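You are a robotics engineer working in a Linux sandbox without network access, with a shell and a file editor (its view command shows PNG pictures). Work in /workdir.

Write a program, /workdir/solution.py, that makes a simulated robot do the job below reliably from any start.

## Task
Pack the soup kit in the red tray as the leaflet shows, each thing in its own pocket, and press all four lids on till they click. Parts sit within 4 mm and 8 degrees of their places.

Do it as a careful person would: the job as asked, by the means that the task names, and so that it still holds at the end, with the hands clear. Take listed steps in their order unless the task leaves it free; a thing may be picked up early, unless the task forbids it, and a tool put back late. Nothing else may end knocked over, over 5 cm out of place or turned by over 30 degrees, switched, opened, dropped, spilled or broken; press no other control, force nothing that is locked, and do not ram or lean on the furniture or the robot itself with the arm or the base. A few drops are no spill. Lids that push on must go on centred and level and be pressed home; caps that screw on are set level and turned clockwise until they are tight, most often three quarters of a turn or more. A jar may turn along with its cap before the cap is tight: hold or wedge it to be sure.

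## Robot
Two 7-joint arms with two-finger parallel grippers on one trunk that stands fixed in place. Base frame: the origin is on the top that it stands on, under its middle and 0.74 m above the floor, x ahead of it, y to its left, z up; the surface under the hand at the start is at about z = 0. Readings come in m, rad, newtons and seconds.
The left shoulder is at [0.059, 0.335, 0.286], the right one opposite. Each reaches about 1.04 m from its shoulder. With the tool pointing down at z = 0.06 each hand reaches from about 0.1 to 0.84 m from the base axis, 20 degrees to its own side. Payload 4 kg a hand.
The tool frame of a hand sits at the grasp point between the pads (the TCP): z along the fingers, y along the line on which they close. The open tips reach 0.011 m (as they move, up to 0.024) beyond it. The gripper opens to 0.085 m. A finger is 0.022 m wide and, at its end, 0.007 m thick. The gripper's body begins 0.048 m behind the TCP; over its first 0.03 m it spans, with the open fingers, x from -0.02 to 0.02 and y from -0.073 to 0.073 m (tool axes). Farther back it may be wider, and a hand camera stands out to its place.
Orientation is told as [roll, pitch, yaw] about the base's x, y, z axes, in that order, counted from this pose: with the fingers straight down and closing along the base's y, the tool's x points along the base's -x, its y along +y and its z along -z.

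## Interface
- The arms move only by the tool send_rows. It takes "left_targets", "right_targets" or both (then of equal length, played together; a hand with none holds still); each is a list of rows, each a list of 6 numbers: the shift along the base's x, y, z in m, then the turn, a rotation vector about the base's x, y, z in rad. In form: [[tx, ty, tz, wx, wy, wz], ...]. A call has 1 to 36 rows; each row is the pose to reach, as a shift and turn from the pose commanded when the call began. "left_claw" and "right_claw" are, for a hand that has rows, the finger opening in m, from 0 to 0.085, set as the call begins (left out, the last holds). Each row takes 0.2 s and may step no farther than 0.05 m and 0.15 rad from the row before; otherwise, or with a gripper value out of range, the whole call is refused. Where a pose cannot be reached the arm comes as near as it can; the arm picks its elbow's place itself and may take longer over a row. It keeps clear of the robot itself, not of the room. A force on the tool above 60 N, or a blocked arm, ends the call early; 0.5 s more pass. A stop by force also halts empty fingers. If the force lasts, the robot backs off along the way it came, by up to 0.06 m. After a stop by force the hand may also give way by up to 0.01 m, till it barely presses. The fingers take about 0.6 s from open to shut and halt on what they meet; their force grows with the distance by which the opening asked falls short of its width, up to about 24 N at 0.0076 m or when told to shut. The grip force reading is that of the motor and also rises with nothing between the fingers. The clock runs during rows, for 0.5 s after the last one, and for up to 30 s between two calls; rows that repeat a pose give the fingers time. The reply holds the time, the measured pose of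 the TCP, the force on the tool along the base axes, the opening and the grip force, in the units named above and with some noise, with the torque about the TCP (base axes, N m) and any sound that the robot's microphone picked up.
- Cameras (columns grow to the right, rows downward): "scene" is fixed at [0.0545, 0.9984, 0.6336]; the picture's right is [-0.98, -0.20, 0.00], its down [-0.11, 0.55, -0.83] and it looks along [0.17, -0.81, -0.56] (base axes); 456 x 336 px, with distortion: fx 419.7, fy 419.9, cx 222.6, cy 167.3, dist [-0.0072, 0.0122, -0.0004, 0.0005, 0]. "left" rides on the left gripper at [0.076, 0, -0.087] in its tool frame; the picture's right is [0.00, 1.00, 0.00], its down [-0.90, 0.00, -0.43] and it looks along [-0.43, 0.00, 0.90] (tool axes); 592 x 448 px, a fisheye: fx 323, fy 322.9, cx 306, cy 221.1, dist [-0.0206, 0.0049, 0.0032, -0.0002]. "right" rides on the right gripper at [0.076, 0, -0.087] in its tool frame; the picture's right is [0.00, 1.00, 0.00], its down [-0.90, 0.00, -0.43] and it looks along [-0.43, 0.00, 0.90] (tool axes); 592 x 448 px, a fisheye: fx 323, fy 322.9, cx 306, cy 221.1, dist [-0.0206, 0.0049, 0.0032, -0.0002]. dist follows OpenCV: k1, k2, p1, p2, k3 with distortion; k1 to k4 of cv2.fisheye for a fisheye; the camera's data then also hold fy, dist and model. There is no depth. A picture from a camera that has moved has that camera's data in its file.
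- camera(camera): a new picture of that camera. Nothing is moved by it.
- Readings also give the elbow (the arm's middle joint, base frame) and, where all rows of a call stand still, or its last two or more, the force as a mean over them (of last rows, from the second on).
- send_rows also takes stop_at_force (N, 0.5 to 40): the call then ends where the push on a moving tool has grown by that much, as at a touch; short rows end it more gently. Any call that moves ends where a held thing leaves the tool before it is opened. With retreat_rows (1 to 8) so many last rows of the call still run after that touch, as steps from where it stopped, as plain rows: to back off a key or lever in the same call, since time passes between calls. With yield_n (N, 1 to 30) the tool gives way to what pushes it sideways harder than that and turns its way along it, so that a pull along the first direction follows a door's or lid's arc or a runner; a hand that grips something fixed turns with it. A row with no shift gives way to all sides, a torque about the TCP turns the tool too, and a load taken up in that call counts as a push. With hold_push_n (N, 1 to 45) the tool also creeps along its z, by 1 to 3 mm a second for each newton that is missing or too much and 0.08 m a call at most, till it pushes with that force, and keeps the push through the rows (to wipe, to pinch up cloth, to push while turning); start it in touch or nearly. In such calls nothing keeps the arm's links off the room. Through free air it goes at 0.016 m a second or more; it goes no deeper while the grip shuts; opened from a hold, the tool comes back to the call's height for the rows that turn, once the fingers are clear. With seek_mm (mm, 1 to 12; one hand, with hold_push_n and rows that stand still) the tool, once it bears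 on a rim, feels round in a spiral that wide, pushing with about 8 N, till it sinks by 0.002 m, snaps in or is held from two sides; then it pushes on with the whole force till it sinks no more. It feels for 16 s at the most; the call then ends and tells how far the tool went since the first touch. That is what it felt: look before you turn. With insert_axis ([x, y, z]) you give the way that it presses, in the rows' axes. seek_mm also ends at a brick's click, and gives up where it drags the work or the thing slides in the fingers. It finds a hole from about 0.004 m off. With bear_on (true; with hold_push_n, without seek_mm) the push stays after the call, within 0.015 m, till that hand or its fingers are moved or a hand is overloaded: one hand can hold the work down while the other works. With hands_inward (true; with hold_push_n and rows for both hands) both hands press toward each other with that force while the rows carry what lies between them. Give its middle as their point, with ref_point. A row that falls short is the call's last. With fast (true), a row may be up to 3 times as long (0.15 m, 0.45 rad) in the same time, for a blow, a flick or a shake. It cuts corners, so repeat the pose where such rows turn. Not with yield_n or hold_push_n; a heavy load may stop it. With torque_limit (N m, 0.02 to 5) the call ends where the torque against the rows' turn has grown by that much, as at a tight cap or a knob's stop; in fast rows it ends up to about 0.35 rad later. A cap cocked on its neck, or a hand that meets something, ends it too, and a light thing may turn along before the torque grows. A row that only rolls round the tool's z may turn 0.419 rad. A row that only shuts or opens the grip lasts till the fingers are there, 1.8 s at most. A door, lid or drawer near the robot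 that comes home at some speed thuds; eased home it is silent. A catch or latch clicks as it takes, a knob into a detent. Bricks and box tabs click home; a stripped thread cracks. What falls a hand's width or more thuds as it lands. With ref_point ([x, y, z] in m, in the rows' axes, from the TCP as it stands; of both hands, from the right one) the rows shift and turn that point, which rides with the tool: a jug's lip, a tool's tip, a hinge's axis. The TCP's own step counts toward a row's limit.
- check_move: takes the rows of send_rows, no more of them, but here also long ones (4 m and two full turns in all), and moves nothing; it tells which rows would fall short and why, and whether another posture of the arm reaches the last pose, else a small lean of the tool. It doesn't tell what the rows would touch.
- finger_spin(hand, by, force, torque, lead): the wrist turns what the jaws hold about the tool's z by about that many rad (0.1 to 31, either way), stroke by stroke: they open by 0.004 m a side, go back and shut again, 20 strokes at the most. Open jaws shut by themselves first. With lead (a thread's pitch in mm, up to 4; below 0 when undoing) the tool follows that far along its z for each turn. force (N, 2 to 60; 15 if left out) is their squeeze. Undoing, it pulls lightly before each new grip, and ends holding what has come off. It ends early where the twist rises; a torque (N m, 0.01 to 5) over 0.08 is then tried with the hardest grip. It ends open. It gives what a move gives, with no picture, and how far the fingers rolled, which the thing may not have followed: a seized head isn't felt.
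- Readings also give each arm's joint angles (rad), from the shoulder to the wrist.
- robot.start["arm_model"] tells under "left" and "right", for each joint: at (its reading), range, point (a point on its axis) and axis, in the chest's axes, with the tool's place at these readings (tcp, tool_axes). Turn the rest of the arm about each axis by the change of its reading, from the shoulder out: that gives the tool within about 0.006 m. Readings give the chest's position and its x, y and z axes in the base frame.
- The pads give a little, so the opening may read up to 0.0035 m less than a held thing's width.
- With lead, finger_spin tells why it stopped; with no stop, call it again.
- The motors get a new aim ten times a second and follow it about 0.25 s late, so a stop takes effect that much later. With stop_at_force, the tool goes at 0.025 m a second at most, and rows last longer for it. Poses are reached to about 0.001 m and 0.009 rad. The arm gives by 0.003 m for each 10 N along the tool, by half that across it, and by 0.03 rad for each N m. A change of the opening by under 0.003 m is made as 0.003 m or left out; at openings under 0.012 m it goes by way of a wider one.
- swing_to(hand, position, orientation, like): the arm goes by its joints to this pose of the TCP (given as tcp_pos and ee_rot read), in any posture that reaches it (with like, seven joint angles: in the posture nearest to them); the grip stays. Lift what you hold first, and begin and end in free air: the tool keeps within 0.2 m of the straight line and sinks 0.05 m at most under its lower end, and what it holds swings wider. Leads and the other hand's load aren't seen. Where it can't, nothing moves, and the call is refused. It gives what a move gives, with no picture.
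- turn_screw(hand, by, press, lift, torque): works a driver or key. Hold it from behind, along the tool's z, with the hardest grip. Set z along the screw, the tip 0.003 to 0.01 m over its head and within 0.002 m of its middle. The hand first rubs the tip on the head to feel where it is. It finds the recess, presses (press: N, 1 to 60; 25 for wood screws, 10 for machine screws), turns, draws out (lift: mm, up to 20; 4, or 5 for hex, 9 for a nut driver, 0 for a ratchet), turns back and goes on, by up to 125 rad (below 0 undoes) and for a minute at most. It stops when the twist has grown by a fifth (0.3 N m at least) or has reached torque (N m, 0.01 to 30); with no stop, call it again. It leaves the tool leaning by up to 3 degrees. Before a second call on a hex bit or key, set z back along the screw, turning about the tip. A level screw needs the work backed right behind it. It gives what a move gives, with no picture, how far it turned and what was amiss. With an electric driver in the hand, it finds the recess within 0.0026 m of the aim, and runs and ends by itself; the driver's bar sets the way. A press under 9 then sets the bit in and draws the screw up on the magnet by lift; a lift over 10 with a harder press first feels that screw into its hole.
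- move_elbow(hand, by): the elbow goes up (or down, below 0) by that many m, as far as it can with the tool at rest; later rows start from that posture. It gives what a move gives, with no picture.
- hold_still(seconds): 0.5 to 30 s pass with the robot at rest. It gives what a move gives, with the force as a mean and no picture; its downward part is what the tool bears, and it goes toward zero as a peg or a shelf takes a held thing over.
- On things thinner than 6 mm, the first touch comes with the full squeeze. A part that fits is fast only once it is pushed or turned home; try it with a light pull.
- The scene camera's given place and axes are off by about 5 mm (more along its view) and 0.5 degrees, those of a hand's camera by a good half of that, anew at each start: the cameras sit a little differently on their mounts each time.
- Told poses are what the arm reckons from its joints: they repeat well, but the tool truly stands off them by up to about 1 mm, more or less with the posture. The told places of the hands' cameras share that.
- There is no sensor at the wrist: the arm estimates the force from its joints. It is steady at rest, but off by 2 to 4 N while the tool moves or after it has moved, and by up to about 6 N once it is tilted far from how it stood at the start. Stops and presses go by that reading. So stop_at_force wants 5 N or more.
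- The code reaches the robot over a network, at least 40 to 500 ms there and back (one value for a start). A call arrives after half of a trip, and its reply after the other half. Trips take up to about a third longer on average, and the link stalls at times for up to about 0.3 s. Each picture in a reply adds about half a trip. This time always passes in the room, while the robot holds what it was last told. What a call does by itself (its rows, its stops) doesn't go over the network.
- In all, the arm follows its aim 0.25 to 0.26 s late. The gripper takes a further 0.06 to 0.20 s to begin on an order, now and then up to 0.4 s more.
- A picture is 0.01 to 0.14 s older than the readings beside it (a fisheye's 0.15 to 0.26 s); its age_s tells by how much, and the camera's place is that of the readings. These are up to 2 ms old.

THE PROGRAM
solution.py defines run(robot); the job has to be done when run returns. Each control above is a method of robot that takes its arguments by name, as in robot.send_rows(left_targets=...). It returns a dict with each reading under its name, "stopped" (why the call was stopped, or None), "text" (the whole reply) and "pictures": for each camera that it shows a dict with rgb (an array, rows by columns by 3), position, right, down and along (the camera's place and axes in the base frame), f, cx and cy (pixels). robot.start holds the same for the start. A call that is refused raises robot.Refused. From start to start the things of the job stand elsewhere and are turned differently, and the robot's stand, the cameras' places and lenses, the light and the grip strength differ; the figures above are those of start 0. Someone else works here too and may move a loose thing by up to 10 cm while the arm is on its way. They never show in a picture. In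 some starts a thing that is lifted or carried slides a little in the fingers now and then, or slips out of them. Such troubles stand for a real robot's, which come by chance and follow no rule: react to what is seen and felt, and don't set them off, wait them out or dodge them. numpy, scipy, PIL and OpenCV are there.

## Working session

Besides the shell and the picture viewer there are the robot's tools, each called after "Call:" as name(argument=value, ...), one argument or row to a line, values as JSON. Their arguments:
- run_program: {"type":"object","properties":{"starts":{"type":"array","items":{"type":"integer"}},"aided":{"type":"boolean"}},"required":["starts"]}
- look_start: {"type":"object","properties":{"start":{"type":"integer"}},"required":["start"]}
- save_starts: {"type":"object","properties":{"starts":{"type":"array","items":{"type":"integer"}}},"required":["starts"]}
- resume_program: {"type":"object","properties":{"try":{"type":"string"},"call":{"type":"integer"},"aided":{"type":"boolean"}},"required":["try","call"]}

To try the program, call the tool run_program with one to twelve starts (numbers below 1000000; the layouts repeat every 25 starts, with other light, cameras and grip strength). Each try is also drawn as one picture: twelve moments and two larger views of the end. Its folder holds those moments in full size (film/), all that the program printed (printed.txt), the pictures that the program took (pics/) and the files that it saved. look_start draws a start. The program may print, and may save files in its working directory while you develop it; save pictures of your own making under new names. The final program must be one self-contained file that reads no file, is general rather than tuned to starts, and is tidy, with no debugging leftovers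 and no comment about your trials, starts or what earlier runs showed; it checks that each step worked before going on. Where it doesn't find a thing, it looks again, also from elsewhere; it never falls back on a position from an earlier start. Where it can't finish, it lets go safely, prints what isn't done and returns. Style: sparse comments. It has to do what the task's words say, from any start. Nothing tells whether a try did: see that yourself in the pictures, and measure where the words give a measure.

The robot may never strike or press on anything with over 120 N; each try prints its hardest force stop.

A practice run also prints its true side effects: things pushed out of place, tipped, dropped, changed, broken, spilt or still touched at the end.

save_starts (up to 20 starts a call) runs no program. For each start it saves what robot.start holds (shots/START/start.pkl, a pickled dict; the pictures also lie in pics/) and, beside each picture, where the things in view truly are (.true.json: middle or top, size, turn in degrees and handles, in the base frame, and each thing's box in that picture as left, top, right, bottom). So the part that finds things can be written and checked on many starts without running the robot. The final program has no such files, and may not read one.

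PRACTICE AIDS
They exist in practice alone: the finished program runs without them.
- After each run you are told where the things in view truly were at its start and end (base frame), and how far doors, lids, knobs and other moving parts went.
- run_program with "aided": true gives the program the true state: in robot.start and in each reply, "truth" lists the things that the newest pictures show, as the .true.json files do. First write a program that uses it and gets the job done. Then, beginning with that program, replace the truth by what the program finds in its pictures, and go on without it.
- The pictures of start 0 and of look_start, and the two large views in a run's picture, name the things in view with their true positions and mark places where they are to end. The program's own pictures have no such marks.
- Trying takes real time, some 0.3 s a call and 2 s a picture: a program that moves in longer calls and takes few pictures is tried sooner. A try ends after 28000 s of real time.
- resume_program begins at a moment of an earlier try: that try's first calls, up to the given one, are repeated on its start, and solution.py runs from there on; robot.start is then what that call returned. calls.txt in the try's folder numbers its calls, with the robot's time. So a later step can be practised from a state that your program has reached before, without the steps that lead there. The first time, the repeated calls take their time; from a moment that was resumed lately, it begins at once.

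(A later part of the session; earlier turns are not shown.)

View /workdir/tmp/o.png

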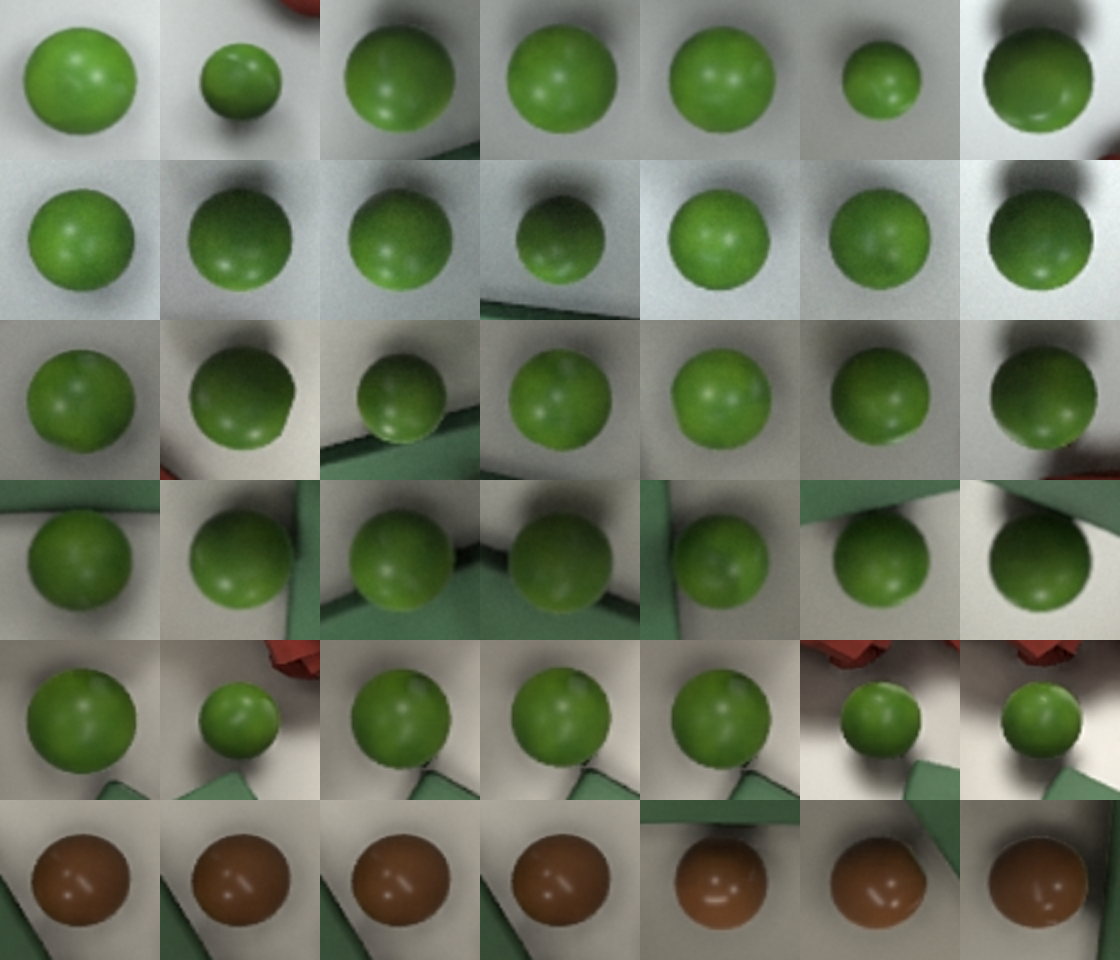

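```bash
cd /workdir; ls; wc -l src/*; ls runs 2>/dev/null | tail -20; cat tmp/mk.py
```

```text
log.txt
pics
runs
shots
solution.py
src
start0
texts.txt
tmp
views.jsonl
  313 src/a_base.py
  126 src/b_hand.py
  150 src/c_things.py
  285 src/d_world.py
  184 src/e_plan.py
  435 src/f_job.py
 1493 total
049_start123
049_start124
050_start114
051_start114
052_start126
052_start127
052_start129
052_start131
052_start134
052_start141
053_start146
054_start131
055_start126
056_start134
057_start151
057_start153
057_start155
057_start157
057_start163
058_start155
# python3 tmp/mk.py [extra.py]  -> solution.py
import sys,glob
s=''.join(open(f).read()+'\n\n' for f in sorted(glob.glob('/workdir/src/[a-y]_*.py'))).rstrip()+'\n'
for f in sys.argv[1:]: s+='\n\n'+open(f).read()
open('/workdir/solution.py','w').write(s)
```

```bash
cd /workdir; cat src/a_base.py src/b_hand.py
```

```text
"""Packs the soup kit into the red tray in the leaflet's order and presses the four lids on."""
from dataclasses import dataclass, replace
from functools import lru_cache
from itertools import product

import cv2
import numpy as np
from scipy.ndimage import binary_fill_holes, distance_transform_edt, map_coordinates, maximum_filter
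from scipy.optimize import least_squares
from scipy.spatial.transform import Rotation

PI = np.pi
UP = np.array([0.0, 0.0, 1.0])
DOWN_TOOL = np.diag([-1.0, 1.0, -1.0])


def turn(vector):
    return Rotation.from_rotvec(vector).as_matrix()


def yawed(angle):
    return turn(np.multiply.outer(angle, UP))


def pitched(angle):
    return turn(np.multiply.outer(angle, [0.0, 1.0, 0.0]))


def tool_axes(yaw, pitch=0.0):
    return yawed(yaw) @ pitched(pitch) @ DOWN_TOOL


def dot(a, b):
    return np.einsum("...i,...i", a, b)


def length(v):
    return np.sqrt(dot(v, v))


def unit(v):
    return v / (length(v)[..., None] + 1e-12)


def wrap(angle, period=2 * PI):
    return (angle + period / 2) % period - period / 2


def heading(axes):
    return np.arctan2(axes[..., 1, 0], axes[..., 0, 0])


def depth_in(points, middle, yaw, half):
    """How far points lie inside a level rectangle."""
    x, y, c, s = points[..., 0] - middle[0], points[..., 1] - middle[1], np.cos(yaw), np.sin(yaw)
    return np.minimum(half[0] - abs(c * x + s * y), half[1] - abs(c * y - s * x))


def ring(count):
    a = np.arange(count) * 2 * PI / count
    return np.c_[np.cos(a), np.sin(a), np.zeros(count)]


# ---------------------------------------------------------------- the gripper

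CAMERA_AT = np.array([0.076, 0.0, -0.087])


def tip_reach(opening):
    return min(0.024, np.sqrt(0.05715 ** 2 - (opening / 2 - 0.0049) ** 2) - 0.032)


def box_points(lo, hi, step):
    axes = [np.linspace(a, b, int(np.ceil((b - a) / step)) + 1) for a, b in zip(lo, hi)]
    p = np.stack(np.meshgrid(*axes), -1).reshape(-1, 3)
    return p[(np.isclose(p, lo) | np.isclose(p, hi)).any(1)]


@lru_cache(None)
def finger_parts(opening_mm):
    """Surface points of the fingers' parts, in the tool frame."""
    half, tip = opening_mm / 2000, tip_reach(opening_mm / 1000)

    def link(a, b):
        ends = np.linspace([0, *a], [0, *b], 7)
        return (ends[:, None] + box_points([-0.019, -0.006, -0.006], [0.019, 0.006, 0.006], 0.013)).reshape(-1, 3)

    parts = [box_points([-0.011, half, tip - 0.038], [0.011, half + 0.0075, tip], 0.0045),
             box_points([-0.0075, half + 0.0075, tip - 0.042], [0.0075, half + 0.014, tip - 0.006], 0.004),
             link((half + 0.007, tip - 0.046), (0.013, -0.078)),
             link((half + 0.026, tip - 0.052), (0.060 + half * 0.15, tip - 0.099))]
    return parts + [p * [1, -1, 1] for p in parts]


@lru_cache(None)
def fingers(*openings):
    return np.vstack([part for opening in openings for part in finger_parts(round(opening * 1000))])


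PALM = box_points([-0.02, -0.04, -0.095], [0.02, 0.04, -0.048], 0.014)
BODY = np.vstack([PALM,
                  box_points([-0.057, -0.026, -0.116], [-0.03, 0.026, -0.074], 0.014),
                  box_points([0.06, -0.022, -0.115], [0.1, 0.022, -0.078], 0.014),
                  box_points([0.04, -0.046, -0.162], [0.09, 0.046, -0.138], 0.024),
                  *[ring(16) * 0.042 - UP * z for z in np.arange(0.095, 0.36, 0.035)]])


# ---------------------------------------------------------------- pictures


MAT_COLOUR = np.array([85.0, 120.0, 96.0])
SLOPE_UNIT = 1 / 8192
OPPONENTS = np.array([[1 / 3, 1, 0.5], [1 / 3, -1, 0.5], [1 / 3, 0, -1]], np.float32)


def sample(image, uv):
    flat = uv.reshape(-1, 2).astype(np.float32)
    rows = np.resize(flat, (-(-len(flat) // 1024), 1024, 2))
    out = cv2.remap(image, rows, None, cv2.INTER_LINEAR).reshape(-1, *image.shape[2:])
    return out[:len(flat)].reshape(uv.shape[:-1] + image.shape[2:]).astype(np.float32)


def tones(rgb):
    """Brightness, red against green and yellow against blue, on a log scale."""
    return np.log(rgb + 25) @ OPPONENTS


class View:
    """A hand camera's picture, white-balanced on the mat, with the fingers masked out."""

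    def __init__(self, picture, hand, tray):
        self.hand, self.tray = hand, tray
        self.told_pos = np.array(picture["position"], float)
        self.told_axes = Rotation.from_matrix([picture[k] for k in ("right", "down", "along")]).as_matrix()
        self.focal = np.array([picture["f"], picture["fy"]])
        self.centre = np.array([picture["cx"], picture["cy"]])
        self.dist = np.r_[np.array(picture["dist"])[3::-1], 1.0]
        self.mount(hand.mount)

        rgb = cv2.GaussianBlur(picture["rgb"].astype(np.float32), (0, 0), 0.8)
        r, g, b = np.moveaxis(rgb, 2, 0)
        mat = rgb[(g > 1.3 * r) & (g > 1.12 * b) & (b > 0.85 * r) & (g > 45)]
        if len(mat) > 15000:
            hand.gain = MAT_COLOUR / np.median(mat, 0)
        rgb *= hand.gain
        self.rgb = cv2.convertScaleAbs(rgb)
        soft = cv2.GaussianBlur(rgb, (0, 0), 0.6) @ OPPONENTS * np.float32([1, 2.5, 2.5])
        light = cv2.GaussianBlur(soft[..., 0], (0, 0), 8)[..., None] + 25
        self.slope = [np.int16(cv2.Sobel(soft, cv2.CV_32F, *d, scale=1 / 8) / light / SLOPE_UNIT) for d in ((1, 0), (0, 1))]

        hidden = np.zeros(rgb.shape[:2], np.uint8)
        for part in finger_parts(round(hand.opening * 1000)) + [PALM]:
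            uv = self.project(hand.pos + part @ hand.axes.T)
            cv2.fillConvexPoly(hidden, cv2.convexHull(uv.astype(np.int32)), 1)
        v, u = np.indices(hidden.shape)
        hidden[np.hypot(u - self.centre[0], v - self.centre[1]) > 325] = 1
        hidden[[0, -1]] = hidden[:, [0, -1]] = 1
        self.free = 1 - cv2.dilate(hidden, np.ones((7, 7)))

    def mount(self, error):
        self.pos = self.told_pos + error[:3] @ self.told_axes
        self.axes = turn(error[3:6]) @ self.told_axes

    def project(self, points):
        q = (points - self.pos) @ self.axes.T
        r = np.sqrt(q[..., 0] ** 2 + q[..., 1] ** 2) + 1e-9
        angle = np.arctan2(r, q[..., 2])
        return q[..., :2] * (angle * np.polyval(self.dist, angle ** 2) / r)[..., None] * self.focal + self.centre

    def across(self, points, tangents):
        """Pixels of edge points, and the edges' normals in the picture."""
        uv = self.project(points)
        t = unit(self.project(points + 0.0005 * tangents) - uv)
        return uv, np.stack([-t[..., 1], t[..., 0]], -1)

    def sees(self, points, uv):
        """Which points are in the picture and hidden neither by the fingers nor by the tray's walls."""
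        free = sample(self.free, uv) > 0
        if self.tray is None:
            return free
        ray = self.pos - points
        at_rim = points + ray * np.maximum((RIM - points[..., 2:]) / ray[..., 2:], 0)
        inside = depth_in(np.array([points, at_rim]), self.tray[:2], self.tray[2], TRAY_HALF) > 0
        return free & (inside[0] == inside[1])

    def colours(self, points):
        uv = self.project(points)
        return sample(self.rgb, uv), self.sees(points, uv)


def steepness(view, points):
    ray = view.pos - points
    return (ray[..., 2] ** 2 / dot(ray, ray)) ** 5 / ray[..., 2] ** 2


class Grid:
    """A level raster over the work area."""

    def __init__(self, lo, hi, step):
        self.lo, self.step = np.array(lo, float), step
        self.xy = np.stack(np.meshgrid(*[np.arange(a, b, step) for a, b in zip(lo, hi)], indexing="ij"), -1)

    def at(self, z):
        return np.dstack([self.xy, np.broadcast_to(z, self.xy.shape[:2])])

    def mosaic(self, views, z):
        """Mean colours at height z, steep near views counting most, and where any view reaches."""
        points = self.at(z)
        total, weight = np.zeros(points.shape), np.zeros(points.shape[:2])
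        for view in views:
            rgb, free = view.colours(points)
            w = free * steepness(view, points)
            total += rgb * w[..., None]
            weight += w
        return (total / (weight[..., None] + 1e-9)).astype(np.float32), weight > 0.1

    def patches(self, mask):
        count, labels = cv2.connectedComponents(mask.astype(np.uint8))
        return [self.xy[labels == k] for k in range(1, count)]


AREA = Grid((0.02, -0.54), (0.72, 0.8), 0.002)


def rectangle(xy):
    """Middle, heading of the short side, and (short, long) size of the smallest rectangle round points."""
    middle, size, degrees = cv2.minAreaRect((xy * 1000).astype(np.float32))
    yaw = np.radians(degrees) + (PI / 2 if size[0] > size[1] else 0)
    return np.array(middle) / 1000, wrap(yaw, PI), np.sort(size) / 1000


def disc(size):
    return cv2.getStructuringElement(cv2.MORPH_ELLIPSE, (size, size))


def opened(mask, size):
    return cv2.morphologyEx(mask.astype(np.uint8), cv2.MORPH_OPEN, disc(size))


def closed(mask, size):
    return cv2.morphologyEx(mask.astype(np.uint8), cv2.MORPH_CLOSE, disc(size))


# ---------------------------------------------------------------- the tray

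MAT_TOP = 0.010
FLOOR, POCKET_TOP, RIM = MAT_TOP + 0.003, MAT_TOP + 0.011, MAT_TOP + 0.041
TRAY_HALF = np.array([0.085, 0.110])
WALL = 0.002


def placed(local, pose):
    return local @ yawed(pose[2]).T + [pose[0], pose[1], 0.0]


def tray_outline(view, pose, span):
    """Finds the rim's outer edge near where pose puts it: (tray points, pixels, normals, share found)."""
    eye = (view.pos - [pose[0], pose[1], 0]) @ yawed(pose[2])
    local, tangents = [], []
    for out in ring(4).round():
        along = np.cross(UP, out)
        reach, extent = abs(out[:2]) @ TRAY_HALF, abs(along[:2]) @ TRAY_HALF - 0.008
        if eye @ out < reach - 0.02:  # a wall seen edge-on is too thin to measure
            local.append(out * reach + UP * RIM + np.linspace(-extent, extent, 50)[:, None] * along)
            tangents.append(np.tile(along, (50, 1)))
    local, tangents = np.vstack(local), np.vstack(tangents) @ yawed(pose[2]).T
    uv, normal = view.across(placed(local, pose), tangents)
    steps = np.arange(-span, span + 0.1, 0.25)
    line = uv[:, None] + steps[:, None] * normal[:, None]
    rgb = sample(view.rgb, line)
    profile = rgb @ [1, -1.6, 0]
    fall = profile[:, :-4] - profile[:, 4:]
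    peak = fall.argmax(1)
    w = np.clip(fall - fall.max(1, keepdims=True) / 2, 0, None) * (abs(np.arange(fall.shape[1]) - peak[:, None]) < 12)
    offset = w @ steps[2:-2] / (w.sum(1) + 1e-9)
    free = sample(view.free, line).all(1)
    found = free & (rgb[:, 0, 0] > rgb[:, 0, 1] + 6) & (profile[:, -1] < np.minimum(profile[:, 0] - 35, -30))
    return local[found], (uv + offset[:, None] * normal)[found], normal[found], found.sum() / max(free.sum(), 40)


def fit_tray(views, pose, calibrate=False):
    """Refines the tray's pose, and with calibrate the mount of the views' camera. None if it isn't there."""
    hand = views[0].hand
    start = np.r_[pose, hand.mount]
    x, free = start.copy(), len(start) if calibrate else 3

    def misses(head):
        full = np.r_[head, x[free:]]
        out = [(full - start)[:3] * 60, full[3:9] * 100, full[9:] * 10]
        for view, (local, uv, normal, _) in zip(views, outlines):
            if calibrate:
                view.mount(full[3:])
            out.append(((view.project(placed(local, full[:3])) - uv) * normal).sum(1) + full[9])
        return np.concatenate(out)

    for span in (22, 12, 6, 5):
        outlines = [tray_outline(view, x[:3], span) for view in views]
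        x[:free] = least_squares(misses, x[:free], loss="soft_l1", f_scale=0.3, x_scale=0.001).x
    if max(o[3] for o in outlines) < 0.5 or np.median(abs(misses(x[:free])[10:])) > 1.2:
        return None
    hand.mount = x[3:]
    return x[:3]


def find_tray(views):
    rgb, seen = AREA.mosaic(views, RIM - 0.015)
    best, pose = 0.82, None
    for xy in AREA.patches(opened(binary_fill_holes(closed(seen & (rgb[..., 0] > 1.9 * rgb[..., 1]), 5)), 9)):
        middle, yaw, size = rectangle(xy)
        filled = len(xy) * AREA.step ** 2 / size.prod()
        if (abs(size - 2 * TRAY_HALF) < 0.035).all() and filled > best:
            best, pose = filled, np.r_[middle, yaw]
    return pose
# ---------------------------------------------------------------- the arms

SHOULDER = np.array([0.06, 0.33, 0.2858])
UPPER_ARM, FOREARM, WRIST = 0.4208, 0.3143, 0.3095
JOINT_LOW = np.array([-3.05, -2.19, -3.05, 0.04, -3.05, -2.04, -3.05])
JOINT_HIGH = np.array([3.05, 2.19, 3.05, 2.49, 3.05, 2.04, 3.05])


class Trouble(Exception):
    """A step did not go as planned."""


class Hand:
    def __init__(self, robot, name):
        self.robot, self.name, self.side = robot, name, 1 if name == "left" else -1
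        self.shoulder = SHOULDER * [1, self.side, 1]
        self.mount, self.gain = np.zeros(7), np.ones(3)
        self.clicked = False
        self.read(robot.start)

    def read(self, reply):
        keys = "tcp_pos", "ee_rot", "force", "joint angles", "opening", "finger_force"
        self.pos, rpy, self.force, self.joints, self.opening, self.pinch = (np.array(reply[f"{self.name}_{key}"]) for key in keys)
        self.axes = Rotation.from_euler("xyz", rpy).as_matrix() @ DOWN_TOOL
        self.clicked |= "snap" in reply["text"]
        return reply

    def posture(self, pos, axes):
        """Joint angles with the elbow up."""
        wrist = pos - WRIST * axes[:, 2] - self.shoulder
        azimuth = np.arctan2(wrist[1], wrist[0])
        bend = np.arccos(np.clip((wrist @ wrist - UPPER_ARM ** 2 - FOREARM ** 2) / (2 * UPPER_ARM * FOREARM), -1, 1))
        lean = (np.arctan2(np.hypot(*wrist[:2]), wrist[2])
                - np.arctan2(FOREARM * np.sin(bend), UPPER_ARM + FOREARM * np.cos(bend)))
        a, b, c = Rotation.from_matrix((yawed(azimuth) @ pitched(lean + bend)).T @ axes @ yawed(PI)).as_euler("ZYZ")
        if abs(a) > PI / 2:
            a, b, c = wrap(a + PI), -b, wrap(c + PI)
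        return np.array([-self.side * azimuth, lean, 0, bend, self.side * a, b, self.side * c])

    def slack(self, pos, axes):
        """How far the joints stay from their limits, the wrist from lying straight and the arm from the other one."""
        joints = self.posture(pos, axes)
        reach, other = (pos - WRIST * axes[:, 2] - self.shoulder)[:2], self.shoulder[:2] * [0, -2]
        apart = length(other - reach * np.clip(other @ reach / (reach @ reach), 0, 1))
        return min(np.min(joints - JOINT_LOW), np.min(JOINT_HIGH - joints), joints[5] - 0.2, 4 * (apart - 0.105))

    def way(self, start, end, step, turn_step=0.11):
        """Poses from start to end, turning the way round that the wrist's range allows."""
        ends = []
        for pos, axes in (start, end):
            side = np.cross(-UP, axes[:, 2])
            lean = unit(side) * np.arctan2(length(side), -axes[2, 2])
            joints = self.posture(pos, axes)
            rough = -self.side * (joints[0] + joints[6]) - PI
            ends.append(np.r_[pos, lean, rough + wrap(heading(turn(-lean) @ axes @ DOWN_TOOL) - rough)])
        d = ends[1] - ends[0]
        x = np.linspace(*ends, int(2 + max(length(d[:3]) / step, (length(d[3:6]) + abs(d[6])) / turn_step)))[1:]
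        return x[:, :3], turn(x[:, 3:6]) @ yawed(x[:, 6]) @ DOWN_TOOL

    def send(self, rows, claw=None, **options):
        """Plays rows and tells whether a touch ended them."""
        options[f"{self.name}_targets"] = rows.tolist()
        if claw is not None:
            options[f"{self.name}_claw"] = float(claw)
        stopped = self.read(self.robot.send_rows(**options))["stopped"]
        if stopped and rows.any() and "as much as was asked" not in stopped:
            raise Trouble(stopped)
        return bool(stopped)

    def move(self, pos, axes=None, step=0.025, **options):
        places, turns = self.way((self.pos, self.axes), (pos, self.axes if axes is None else axes), step)
        for k in range(0, len(places), 24):
            rows = np.c_[places[k:k + 24] - self.pos, Rotation.from_matrix(turns[k:k + 24] @ self.axes.T).as_rotvec()]
            if self.send(np.vstack([rows, rows[-1]]), **options):
                return False
        return True

    def glide(self, pos, axes):
        """Goes straight there by the shortest turn, whichever way the tool points."""
        whole = np.r_[pos - self.pos, Rotation.from_matrix(axes @ self.axes.T).as_rotvec()]
        self.send(np.linspace(0, whole, 24))

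    def settle(self, pos, axes, tolerance=0.0005):
        for _ in range(6):
            if length((self.pos - pos) * [1, 1, 0.4]) < tolerance and abs(heading(self.axes @ axes.T)) < 0.005:
                break
            self.move(pos, axes, step=0.005)

    def lower(self, pos, axes, step=0.002):
        """Feels its way to pos and tells whether it got there. A stop only counts when it repeats."""
        for attempt in range(6):
            before = self.pos
            if self.move(pos, axes, step, stop_at_force=6) or attempt and length(self.pos - before) < 0.001:
                break
        return self.pos[2] - pos[2] < 0.0015

    def pause(self):
        self.send(np.zeros((1, 6)))

    def grip(self, opening):
        self.send(np.zeros((5, 6)), claw=opening)

    def clasp(self, force, narrowest):
        """Shuts by the smallest steps that the gripper makes, till the pads press with this force."""
        for step in (0.0022, 0.0026, 0.0028, 0.0028):
            self.grip(self.opening - step)
            readings = [self.pinch]
            for _ in range(2):
                self.pause()
                readings.append(self.pinch)
            self.pinch = np.mean(readings)
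            if self.pinch > force or self.opening < narrowest:
                break

    def swing(self, pos, axes):
        orientation = Rotation.from_matrix(axes @ DOWN_TOOL).as_euler("xyz").tolist()
        self.read(self.robot.swing_to(hand=self.name, position=pos.tolist(), orientation=orientation,
                                      like=self.posture(pos, axes).tolist()))

    def raise_elbow(self):
        if abs(self.joints[2]) > 0.3:
            self.read(self.robot.move_elbow(hand=self.name, by=0.2))

    def look(self, tray=None):
        self.pause()
        return View(self.robot.camera(camera=self.name)["pictures"][self.name], self, tray)
```

```bash
cd /workdir; cat src/c_things.py src/d_world.py
```

```text
# ---------------------------------------------------------------- the things


@dataclass(eq=False)
class Kind:
    """Half sizes, the inset of rounded edges and the depths past the middle that the fingertips may reach are in mm.

    Colours are tones of the top's middle and of the rest. The profile lists width and height from the top down, as
    shares of the half sizes.
    """
    name: str
    form: str
    half: tuple
    middle: tuple = None
    skin: tuple = None
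    depths: tuple = (5, 3.5, 2)
    profile: tuple = ((1, 1), (1, -1))
    soft: bool = False
    inset: float = 0.0

    def __post_init__(self):
        self.half = np.array(self.half) / 1000
        self.width = 2 * self.half[1]
        corners = np.array([[1, 1, 0], [-1, 1, 0], [-1, -1, 0], [1, -1, 0]]) if self.form == "box" else ring(28)
        levels = [(corners * width + UP * height) * self.half for width, height in self.profile]
        top, foot = levels[0], levels[-1]
        onward = np.roll(top, -1, 0) - top
        up = np.tile(UP, (len(top), 1))
        faces = [up] + [unit(np.cross(a - b, -onward)) for a, b in zip(levels, levels[1:])] + [-up]
        count = 1 if self.form != "box" else 7 if self.width < 0.1 else 30
        lines = [(level, np.roll(level, -1, 0) - level, a, b, count) for level, a, b in zip(levels, faces, faces[1:])]
        lines += [(b, a - b, side, np.roll(side, 1, 0), int(length(a - b)[0] / 0.006))
                  for a, b, side in zip(levels, levels[1:], faces[1:])]
        edges = [(start + run * (k + 0.5) / count, unit(run), a, b)
                 for start, run, a, b, count in lines for k in range(count)]
        self.points, self.tangents, self.face_a, self.face_b = map(np.vstack, zip(*edges))
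        self.corners = np.vstack(levels)
        self.lying = np.arccos(-faces[1][0, 2])
        self.visible = self.points * (1 - self.inset / 1000 / self.half)
        rim = top * [0.95, 0.95, 1] if self.form == "round" else top * [0.7, 0.7, 1]
        sides = np.vstack([(top + levels[1] + onward) / 2, rim]), np.vstack([faces[1], up])
        patches = [(top * [0.45, 0.45, 0.9], up, self.middle), (*sides, self.skin), (foot * [0.5, 0.5, 1], -up, self.skin)]
        self.patches = [patch for patch in patches if patch[2]]


def pot(name, filling, wall):
    return Kind(name, "round", (20.5, 20.5, 13), filling, wall, depths=(3, 0, -3), profile=((1, 1), (0.85, -1)))


CREAM, FRIED = (5.25, 0.04, 0.1), (5.07, 0.26, 0.66)
BLACK_BALL = Kind("black ball", "ball", (14, 14, 13), (4.5, 0.01, 0.04))
WHITE_BALL = Kind("white ball", "ball", (14.2, 14.2, 13), CREAM)
LIME = Kind("lime", "ball", (13.3, 13.3, 13), (4.62, -0.32, 0.52))
EGG = Kind("egg", "ball", (11.6, 11.6, 11.5), (4.59, 0.28, 0.37))
TOFU = Kind("tofu", "box", (15, 15, 12), FRIED, FRIED, depths=(2, -1, -4), soft=True, inset=1.1)
DUMPLING = Kind("dumpling", "round", (15, 15, 14), (5.15, 0.12, 0.2), (5.0, 0.09, 0.54), depths=(5, 2, -1),
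                profile=((1, 0.9), (0.95, -0.67), (0.69, -1)), soft=True)
WHITE_POT = pot("white pot", (4.64, 0.79, 0.58), (5.15, 0.03, 0.03))
YELLOW_POT = pot("yellow pot", (4.62, 0.34, 0.57), (4.88, 0.13, 0.6))
BLUE_POT = pot("blue pot", CREAM, (4.87, -0.22, -0.3))
POT_LID = Kind("pot lid", "round", (23, 23, 4.5), depths=(2.8, 1.5, 0, -2.5, -5))
HANDLE = Kind("tray lid", "box", (35, 11, 10.5), (5.3, 0, 0), depths=(6.5,), inset=1.1)
LEAFLET = Kind("leaflet", "box", (150, 210, 1))
MAT = Kind("mat", "box", (158, 358.5, 0.1))


@dataclass(eq=False)
class Thing:
    kind: Kind
    pos: np.ndarray
    axes: np.ndarray
    score: float = 0.0

    @property
    def tilt(self):
        return np.arccos(np.clip(self.axes[2, 2], -1, 1))


def outline(kind, pos, axes, eye):
    """Edge points, tangents and weights of a thing at many poses, as seen from the eye."""
    if kind.form == "ball":
        ray = unit(pos - eye)[:, None]
        a = unit(np.cross(ray, [0.6, 0.8, 0.0]))
        b = np.cross(ray, a)
        c, s = ring(40).T[:2, :, None]
        return pos[:, None] + kind.half[0] * (a * c + b * s), b * c - a * s, np.ones((len(pos), 40))
    to_eye = (eye - pos)[:, None] @ axes - kind.points
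    a, b = (dot(to_eye, face) > 0 for face in (kind.face_a, kind.face_b))
    crease = dot(kind.face_a, kind.face_b) < 0.45
    weight = (a != b) + 0.6 * ((a == b) & crease & (a | (kind is POT_LID)))
    turned = axes.transpose(0, 2, 1)
    return pos[:, None] + kind.visible @ turned, kind.tangents @ turned, weight


def edge_match(kind, pos, axes, views):
    """How well the pictures' edges follow the outline, from 0 to 1, for many poses."""
    total, count = np.zeros(len(pos)), 1e-6
    for view in views:
        points, tangents, weight = outline(kind, pos, axes, view.pos)
        used = weight > 0
        uv, normal = view.across(points[used], tangents[used])
        du, dv = (sample(slope, uv) * SLOPE_UNIT for slope in view.slope)
        across = length(du * normal[:, :1] + dv * normal[:, 1:])
        along = length(dv * normal[:, :1] - du * normal[:, 1:])
        strength = np.zeros(weight.shape)
        strength[used] = (across - along) / (across + (0.015 if kind in (POT_LID, WHITE_BALL) else 0.03))
        weight[used] *= view.sees(points[used], uv)
        total, count = total + (strength * weight).sum(1), count + weight.sum(1)
    return total / np.maximum(count, 15 * len(views))


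def fit(thing, views, spread, frame=np.eye(3), rest=None, rounds=9):
    """Searches round the thing's pose; spread is in mm and degrees along the frame's axes."""
    random = np.random.default_rng(0)
    sigma = np.array(spread) * np.repeat([0.001, PI / 180], 3)
    mean, cov = np.zeros(6), np.diag(sigma ** 2)

    def poses(x):
        pos, axes = thing.pos + x[:, :3] @ frame.T, turn(x[:, 3:] @ frame.T) @ thing.axes
        if rest:
            pos[:, 2] = rest(thing.kind, pos, axes) + x[:, 2]
        return pos, axes

    for _ in range(rounds):
        x = random.multivariate_normal(mean, cov, 24 * np.count_nonzero(sigma) + 8)
        x[0] = mean
        score = edge_match(thing.kind, *poses(x), views) - 0.002 * ((x / (sigma + 1e-6)) ** 2).sum(1)
        best = x[np.argsort(-score)[:len(x) // 8]]
        mean, cov = best.mean(0), 0.25 * cov + 0.9 * np.cov(best.T)
    pos, axes = poses(mean[None])
    return Thing(thing.kind, pos[0], axes[0], edge_match(thing.kind, pos, axes, views)[0])


def colour_miss(thing, views, over=np.max):
    """How far the colours seen are from the kind's own, from 0 to 1. Faces that look sideways may lie in the shade."""
    kind, misses = thing.kind, []
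    for points, normals, colour in kind.patches:
        normals, squares = normals @ thing.axes.T, []
        for view in views:
            if kind.form == "ball":
                at, facing, shade = thing.pos + ring(8) * kind.half * 0.55, True, 0.0
            else:
                at, facing = thing.pos + points @ thing.axes.T, normals @ unit(view.pos - thing.pos) > 0.35
                shade = np.minimum(1 - normals[:, 2:], 1)
            rgb, free = view.colours(at)
            miss = (tones(rgb) - colour) / ([0.45, 0.13, 0.16] + shade * np.array([0.6, 0.02, 0.06]))
            squares += list(dot(miss, miss)[free & facing])
        if len(squares) > 3:
            misses.append(1 - 6 / (np.median(squares) + 6))
    return over(misses) if misses else 0.3 * bool(kind.patches)
# ---------------------------------------------------------------- the table

POCKETS = [(WHITE_POT, 48, 74), (YELLOW_POT, 48, 16), (BLUE_POT, 48, -42),
           (POT_LID, 48, 74), (POT_LID, 48, 16), (POT_LID, 48, -42),
           (WHITE_BALL, -60, 84), (WHITE_BALL, -60, 42), (WHITE_BALL, -60, 0),
           (BLACK_BALL, -18, 84), (BLACK_BALL, -18, 42), (BLACK_BALL, -18, 0),
           (TOFU, -58, -84), (TOFU, -58, -42), (DUMPLING, -12, -84), (DUMPLING, -12, -42),
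           (LIME, 31, -86), (EGG, 65, -86), (HANDLE, 0, 0)]
SEAT_HEIGHT = {POT_LID: 0.024, HANDLE: 0.052}
COVER_HALF = np.array([0.112, 0.087, 0.0055])
POSTS = [(0.06, 0.33), (0.06, -0.33), (0.0, 0.0)]
BACK_WALL = 0.70


def block(points, centre, axes, half, rounded=False):
    """Signed distance to a box, or to a cylinder round the box's z."""
    q = abs((points - centre) @ axes) - half
    if rounded:
        q = np.stack([np.hypot(q[..., 0] + half[0], q[..., 1] + half[1]) - half[0], q[..., 2]], -1)
    return length(np.maximum(q, 0)) + np.minimum(q.max(-1), 0)


def distance_to(thing, points):
    if thing.kind.form == "ball":
        return length(points - thing.pos) - thing.kind.half[0]
    return block(points, thing.pos, thing.axes, thing.kind.half, thing.kind.form == "round")


def find_mat(views):
    """Middle, heading and half size of the green mat."""
    rgb, seen = AREA.mosaic(views, MAT_TOP)
    _, red, yellow = np.moveaxis(tones(rgb), -1, 0)
    green = AREA.at(MAT_TOP)[opened(closed(seen & (red < -0.12) & (yellow > -0.2), 3), 19) > 0][::7]
    if len(green) < 500:
        raise Trouble("the mat is not in sight")
    frames = yawed(np.radians(np.arange(-90, 90, 0.5)))
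    low, high = np.percentile(green @ frames, [0.2, 99.8], axis=1)
    k = abs((high - low) / 2 - MAT.half).sum(1).argmin()
    mat = fit(Thing(MAT, frames[k] @ (low[k] + high[k]) / 2, frames[k]), views[::2], (3, 3, 0, 0, 0, 0.5))
    return mat.pos[:2], heading(mat.axes), MAT.half[:2]


class World:
    """What is known of the table: mat, tray, leaflet, cloth, the loose things and the packed ones."""

    def __init__(self, views, tray, packed):
        self.loose, self.strays, self.packed = [], [], packed
        self.set_tray(tray)
        self.mat = find_mat(views)
        self.leaflet = self.find_leaflet(views)

        rgb, seen = AREA.mosaic(views, 0.03)
        points = AREA.at(0.0)
        heap = seen & (tones(rgb)[..., 1] > 0.3) & (self.in_tray(points) < -0.03) & (self.to_leaflet(points) > 0.03)
        heap = opened(closed(heap, 5), 25) | closed(heap, 5) & cv2.dilate(opened(heap, 25), np.ones((21, 21)))
        self.cloth = (distance_transform_edt(1 - heap) - distance_transform_edt(heap)).astype(np.float32) * AREA.step

    def set_tray(self, pose):
        self.tray = pose
        self.seats = [Thing(kind, placed(np.array([x / 1000, y / 1000, FLOOR + SEAT_HEIGHT.get(kind, kind.half[2])]), pose),
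                            yawed(pose[2] + PI / 2)) for kind, x, y in POCKETS]

    def find_leaflet(self, views):
        middle, yaw, half = self.mat
        lean = pitched(-PI / 3)
        x, y, turned = (a.ravel() for a in np.meshgrid(np.arange(0, 0.035, 0.003), np.arange(-0.1, 0.1, 0.002),
                                                       yaw + np.array([-0.04, -0.02, 0, 0.02, 0.04])))
        axes = yawed(turned) @ lean
        pos = placed(np.c_[half[0] + x, y, 0 * x], [*middle, yaw]) + axes[:, :, 0] * LEAFLET.half[0] + UP * 0.003
        best = np.concatenate([edge_match(LEAFLET, pos[k:k + 300], axes[k:k + 300], views[::2]) for k in range(0, len(pos), 300)]).argmax()
        return Thing(LEAFLET, pos[best], axes[best])

    def to_leaflet(self, points):
        depth = 0.08
        sheet = self.leaflet
        return block(points, sheet.pos - depth * sheet.axes[:, 2], sheet.axes, LEAFLET.half + [0, 0.002, depth])

    def to_fixtures(self, points):
        cloth = map_coordinates(self.cloth, np.moveaxis(points[..., :2] - AREA.lo, -1, 0) / AREA.step, order=1, mode="nearest")
        z = points[..., 2]
        posts = [length(points[..., :2] - xy) - 0.05 for xy in POSTS]
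        return np.min([self.to_leaflet(points), np.maximum(cloth + 0.25 * (z - 0.03), z - 0.13), BACK_WALL - points[..., 0], *posts], 0)

    def in_tray(self, points):
        return depth_in(points, self.tray[:2], self.tray[2], TRAY_HALF)

    def ground(self, points, margin=0.0, floor=FLOOR):
        z = np.where(self.in_tray(points) > 0, floor, MAT_TOP * (depth_in(points, *self.mat) > -margin))
        for handle in self.of(HANDLE):
            on_top = depth_in(points, handle.pos[:2], heading(handle.axes), COVER_HALF[:2]) > -margin
            z = np.where(on_top, handle.pos[2] - HANDLE.half[2], z)
        return z

    def rest(self, kind, pos, axes):
        """Heights at which things at these places and turns lie on the ground."""
        if kind.form == "ball":
            return self.ground(pos, 0.005) + kind.half[2]
        if kind is HANDLE:
            return MAT_TOP + 2 * COVER_HALF[2] + kind.half[2]
        points = kind.points @ np.swapaxes(axes, -1, -2)
        return (self.ground(pos[..., None, :] + points, -0.001) - points[..., 2]).max(-1)

    def of(self, kind):
        return [thing for thing in self.loose if thing.kind is kind]

    def covered(self):
        return any(self.in_tray(handle.pos) > -0.085 and handle.pos[2] > 0.04 for handle in self.of(HANDLE))

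    def things(self):
        return self.loose + self.strays + [self.seats[index] for index in self.packed]

    def height_of(self, points):
        return np.min(points[:, 2] - self.ground(points, 0.003, POCKET_TOP))

    def room_round(self, points, without=None):
        """Least distance of points from the tray's walls and from the things."""
        low = points[points[:, 2] < 0.085]
        if not len(low):
            return 0.03
        middle = low[low[:, 2].argmin()]
        depth = self.in_tray(low)
        wall = np.maximum(depth - WALL if self.in_tray(middle) > 0 else -depth, low[:, 2] - RIM)
        near = [thing for thing in self.things() if thing is not without and length(thing.pos - middle) < 0.14]
        return min([wall.min()] + [distance_to(thing, low).min() for thing in near])

    def free_spots(self, near):
        """A few clear places on the mat, the handiest first."""
        points = AREA.at(MAT_TOP + 0.01)[::5, ::5].reshape(-1, 3)
        gaps = [depth_in(points, *self.mat) + 0.01, -self.in_tray(points), self.to_fixtures(points) - 0.04]
        gaps += [distance_to(thing, points) for thing in self.loose if thing is not near]
        gaps += [0.01 - depth_in(points, handle.pos[:2], heading(handle.axes), COVER_HALF[:2]) for handle in self.of(HANDLE)]
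        reach = np.array([length(points[:, :2] - SHOULDER[:2] * [1, side]) for side in (1, -1)])
        cost = (length(points - near.pos) + length(points[:, :2] - self.tray[:2]) + abs(points[:, 0] - 0.36)
                - 25 * np.minimum(np.min(gaps, 0), 0.05) + (abs(reach - 0.48).min(0) > 0.19))
        spots = []
        for _ in range(3):
            spots.append(points[cost.argmin()])
            cost[length(points - spots[-1]) < 0.05] = np.inf
        return spots

    def best_views(self, views, pos, count=4):
        """The nearest and steepest views with a clear sight of a place."""
        def worth(view):
            sight = np.linspace(pos, view.pos, 24)[3:]
            in_view = view.colours(pos + ring(8) * 0.024)[1].mean() - 0.7
            return in_view * unit(view.pos - pos)[2] ** 2 / length(view.pos - pos) * (self.to_fixtures(sight).min() > 0.01)

        return [view for view in sorted(views, key=worth, reverse=True)[:count] if worth(view) > 0]

    def spots(self, views, grid, height, shapes):
        """Places where the views show one of the level outlines at this height, the clearest first."""
        points = grid.at(cv2.blur(self.ground(grid.at(0.0)), (7, 7)) + height)
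        total, weight = 0j, 0.1
        for view in views:
            rgb, free = view.colours(points)
            dx, dy = np.gradient(tones(rgb), axis=(0, 1))
            doubled = dot(dx + 1j * dy, dx + 1j * dy)
            w = cv2.erode(free.astype(np.float32), None) * steepness(view, points)
            total, weight = total + w * doubled / (abs(doubled) + 0.02 ** 2), weight + w
        scores = []
        for kind, yaw in shapes:
            patch = Grid((-0.04, -0.04), (0.041, 0.041), grid.step).at(0.0)
            distance = block(patch, 0, yawed(yaw), kind.half + UP, kind.form != "box")
            dx, dy = np.gradient(distance)
            kernel = np.exp(-(distance / 0.002) ** 2 + 2j * np.arctan2(dy, dx))
            scores.append(sum(cv2.filter2D(part(total / weight), -1, part(kernel) / abs(kernel).sum())
                              for part in (np.real, np.imag)))
        score = np.max(scores, 0)
        peaks = (score == maximum_filter(score, 15)) & (score > 0.36) & (self.to_fixtures(points) > 0.005)
        order = np.argsort(-score[peaks])
        return points[peaks][order], np.argmax(scores, 0)[peaks][order]

    def find_handle(self, views, grid):
        shapes = [(HANDLE, yaw) for yaw in np.arange(-8, 8) * PI / 16]
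        guesses = [self.judge(Thing(HANDLE, spot, yawed(shapes[k][1])), self.best_views(views, spot), (3, 3, 0, 0, 0, 4))
                   for spot, k in zip(*self.spots(views, grid, 0.03, shapes))
                   if self.in_tray(spot) < -0.04 and self.best_views(views, spot)]
        return [handle for handle in sorted(guesses, key=by_score)[-1:] if handle.score > 0.3]

    def judge(self, thing, views, spread, resting=True, doubt=0.0):
        thing = fit(thing, views, spread, rest=resting and self.rest)
        thing.score -= 0.6 * colour_miss(thing, views) + doubt
        return thing

    def lumps(self, views):
        """Places in and at the tray that look unlike tray and mat from all sides."""
        grid = Grid(self.tray[:2] - 0.16, self.tray[:2] + 0.16, 0.004)
        points = np.stack([grid.at(z) for z in np.arange(0.018, 0.08, 0.004)], 2)
        depth, votes = self.in_tray(points), 0
        for view in views:
            rgb, free = view.colours(points)
            red = tones(rgb)[..., 1]
            votes = votes + free * steepness(view, points) ** 0.3 * (((red < 0.42) & ((red > -0.21) | (depth > 0.01))) - 0.8)
        odd = (votes > 0) & (abs(depth + 0.003) > 0.005) & (points[..., 2] > self.ground(points) + 0.004)
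        for thing in self.things():
            odd[odd] = distance_to(thing, points[odd]) > 0.005
        places = []
        for zone in (odd & (depth > 0), odd & (abs(depth) < 0.025)):
            cover = cv2.GaussianBlur(cv2.filter2D(np.float32(np.minimum(zone.sum(2), 3)), -1, disc(13) / 400), (0, 0), 1)
            for xy in grid.xy[(cover == maximum_filter(cover, 9)) & (cover > 0.08)]:
                places.append(points[zone & (length(points[..., :2] - xy) < 0.028)].mean(0) - 0.005 * UP)
        return [place for place in places if self.to_fixtures(place[None]) > 0.02]

    def rummage(self, kind, spot, views):
        """The best pose near a spot for a thing that may be perched or lean in any way."""
        random, count = np.random.default_rng(0), 8000
        lean, spin = 6 * (kind.form != "ball"), 6 * (kind is TOFU)
        pos = spot + random.normal(0, [0.004, 0.004, 0.007], (count, 3))
        axes = turn(random.normal(0, lean, (count, 3)) * random.choice([0.01, 0.05, 0.25], (count, 1)))
        axes = axes @ yawed(random.uniform(0, PI, count))
        if kind in (POT_LID, TOFU):
            axes[axes[:, 2, 2] < 0] @= pitched(PI)
        score = np.concatenate([edge_match(kind, *batch, views) for batch in zip(np.split(pos, 8), np.split(axes, 8))])
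        guesses = [self.judge(Thing(kind, pos[k], axes[k]), views, (2, 2, 3, lean, lean, spin), False, 0.04)
                   for k in np.argsort(-score)[:6]]
        best = max(guesses, key=by_score)
        guesses += [self.judge(best, views, (1, 1, 2, lean, lean, spin), False, 0.04),
                    self.judge(replace(best, axes=yawed(heading(best.axes))), views, (2, 2, 3, 0, 0, spin), False, 0.02)]
        best = max(guesses, key=by_score)
        best.score -= 0.2 * (kind is POT_LID and best.score < 0.56)  # with any pose allowed, much looks a little like a lid
        return best

    def identify(self, kind, spot, views, thorough=True):
        """The best pose of this kind of thing on the ground near a spot: flat, leaning on an edge, or on its side."""
        def posed(axes):
            return Thing(kind, np.r_[spot[:2], self.rest(kind, spot, axes)], axes)

        topples = thorough and bool(kind.skin)
        rough = [colour_miss(posed(axes), views, np.min) for axes in [np.eye(3), pitched(PI)][:1 + topples]]
        if min(rough) > 0.5 or self.in_tray(spot) > 0:
            return Thing(kind, spot, np.eye(3), -1)
        spin = 12 * (kind.form == "box")
        starts = yawed(np.arange(4) * PI / 8) if spin else [np.eye(3)]
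        best = max((self.judge(posed(axes), views, (3, 3, 0, 0, 0, spin)) for axes in starts), key=by_score)
        if kind.form == "ball":
            return best
        rim = ring(24) * (length(kind.corners[0, :2]) + 0.004)
        heights = self.ground(best.pos + rim)
        others = []
        if np.ptp(heights) > 0.005:
            lean = turn(0.4 * unit(np.cross((heights - heights.mean()) @ rim, UP)))
            others += [self.judge(posed(lean @ axes), views, (3, 3, 2.5, 7, 7, spin)) for axes in starts]
            others.append(self.judge(best, views, (2, 2, 6, 0, 0, 0)))
        if topples and best.score < 0.5:
            others += [self.judge(posed(yawed(a) @ pitched(kind.lying)), views, (3, 3, 0, 0, 0, 15)) for a in np.arange(8) * PI / 4]
            others.append(self.judge(posed(pitched(PI) @ best.axes), views, (3, 3, 0, 0, 0, spin)))
        return max([best] + [replace(thing, score=thing.score - 0.02 - 0.08 * (thing.tilt > 3)) for thing in others], key=by_score)

    def detect(self, views, grid, kinds, lumps=(), misses=()):
        """The things that the views show in the grid, at most as many as are listed in kinds."""
        spots = []
        for spot in np.vstack([self.spots(views, grid, height, [(kind, 0) for kind in pair])[0]
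                               for height, pair in ((0.024, (DUMPLING, BLUE_POT)), (0.011, (LIME, POT_LID)))]):
            if all(length(spot[:2] - other[:2]) > 0.006 for other, _ in spots):
                spots.append((spot, self.best_views(views, spot)))
        lumps = [(spot, self.best_views(views, spot)) for spot in lumps]
        found, kinds = [], list(kinds)

        def free(pos, gap=0.007):
            return all(distance_to(thing, pos) > gap for thing in found + self.things())

        # A filling can pass for a white ball and any round thing for a lid, so these come last.
        first = [kind for kind in dict.fromkeys(kinds) if kind not in (WHITE_BALL, POT_LID)]
        for group, thorough in product((first, [WHITE_BALL], [POT_LID]), (False, True)):
            group = [kind for kind in group if kind in kinds]
            guesses = [self.identify(kind, spot, near, thorough) for spot, near in spots if near and free(spot) for kind in group]
            guesses += [self.rummage(kind, spot, near) for spot, near in lumps if near and thorough for kind in group]
            for thing in guesses:
                thing.score -= 0.1 * min(2, sum(miss.kind is thing.kind and length(miss.pos - thing.pos) < 0.02 for miss in misses))
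            for thing in sorted(guesses, key=by_score, reverse=True):
                if thing.kind in kinds and thing.score > (0.25 if thorough else 0.5) and free(thing.pos, min(thing.kind.half) / 2):
                    kinds.remove(thing.kind)
                    found.append(thing)
        return found

    def note_strays(self, view, pos):
        """Looks round a place for things that someone has put there since the survey."""
        self.strays = []
        kinds = [thing.kind for thing in self.loose if thing.kind not in SEAT_HEIGHT]
        found = self.detect([view], Grid(pos[:2] - 0.08, pos[:2] + 0.08, 0.002), kinds)
        self.strays = [thing for thing in found if thing.score > 0.4]


def by_score(thing):
    return thing.score
```

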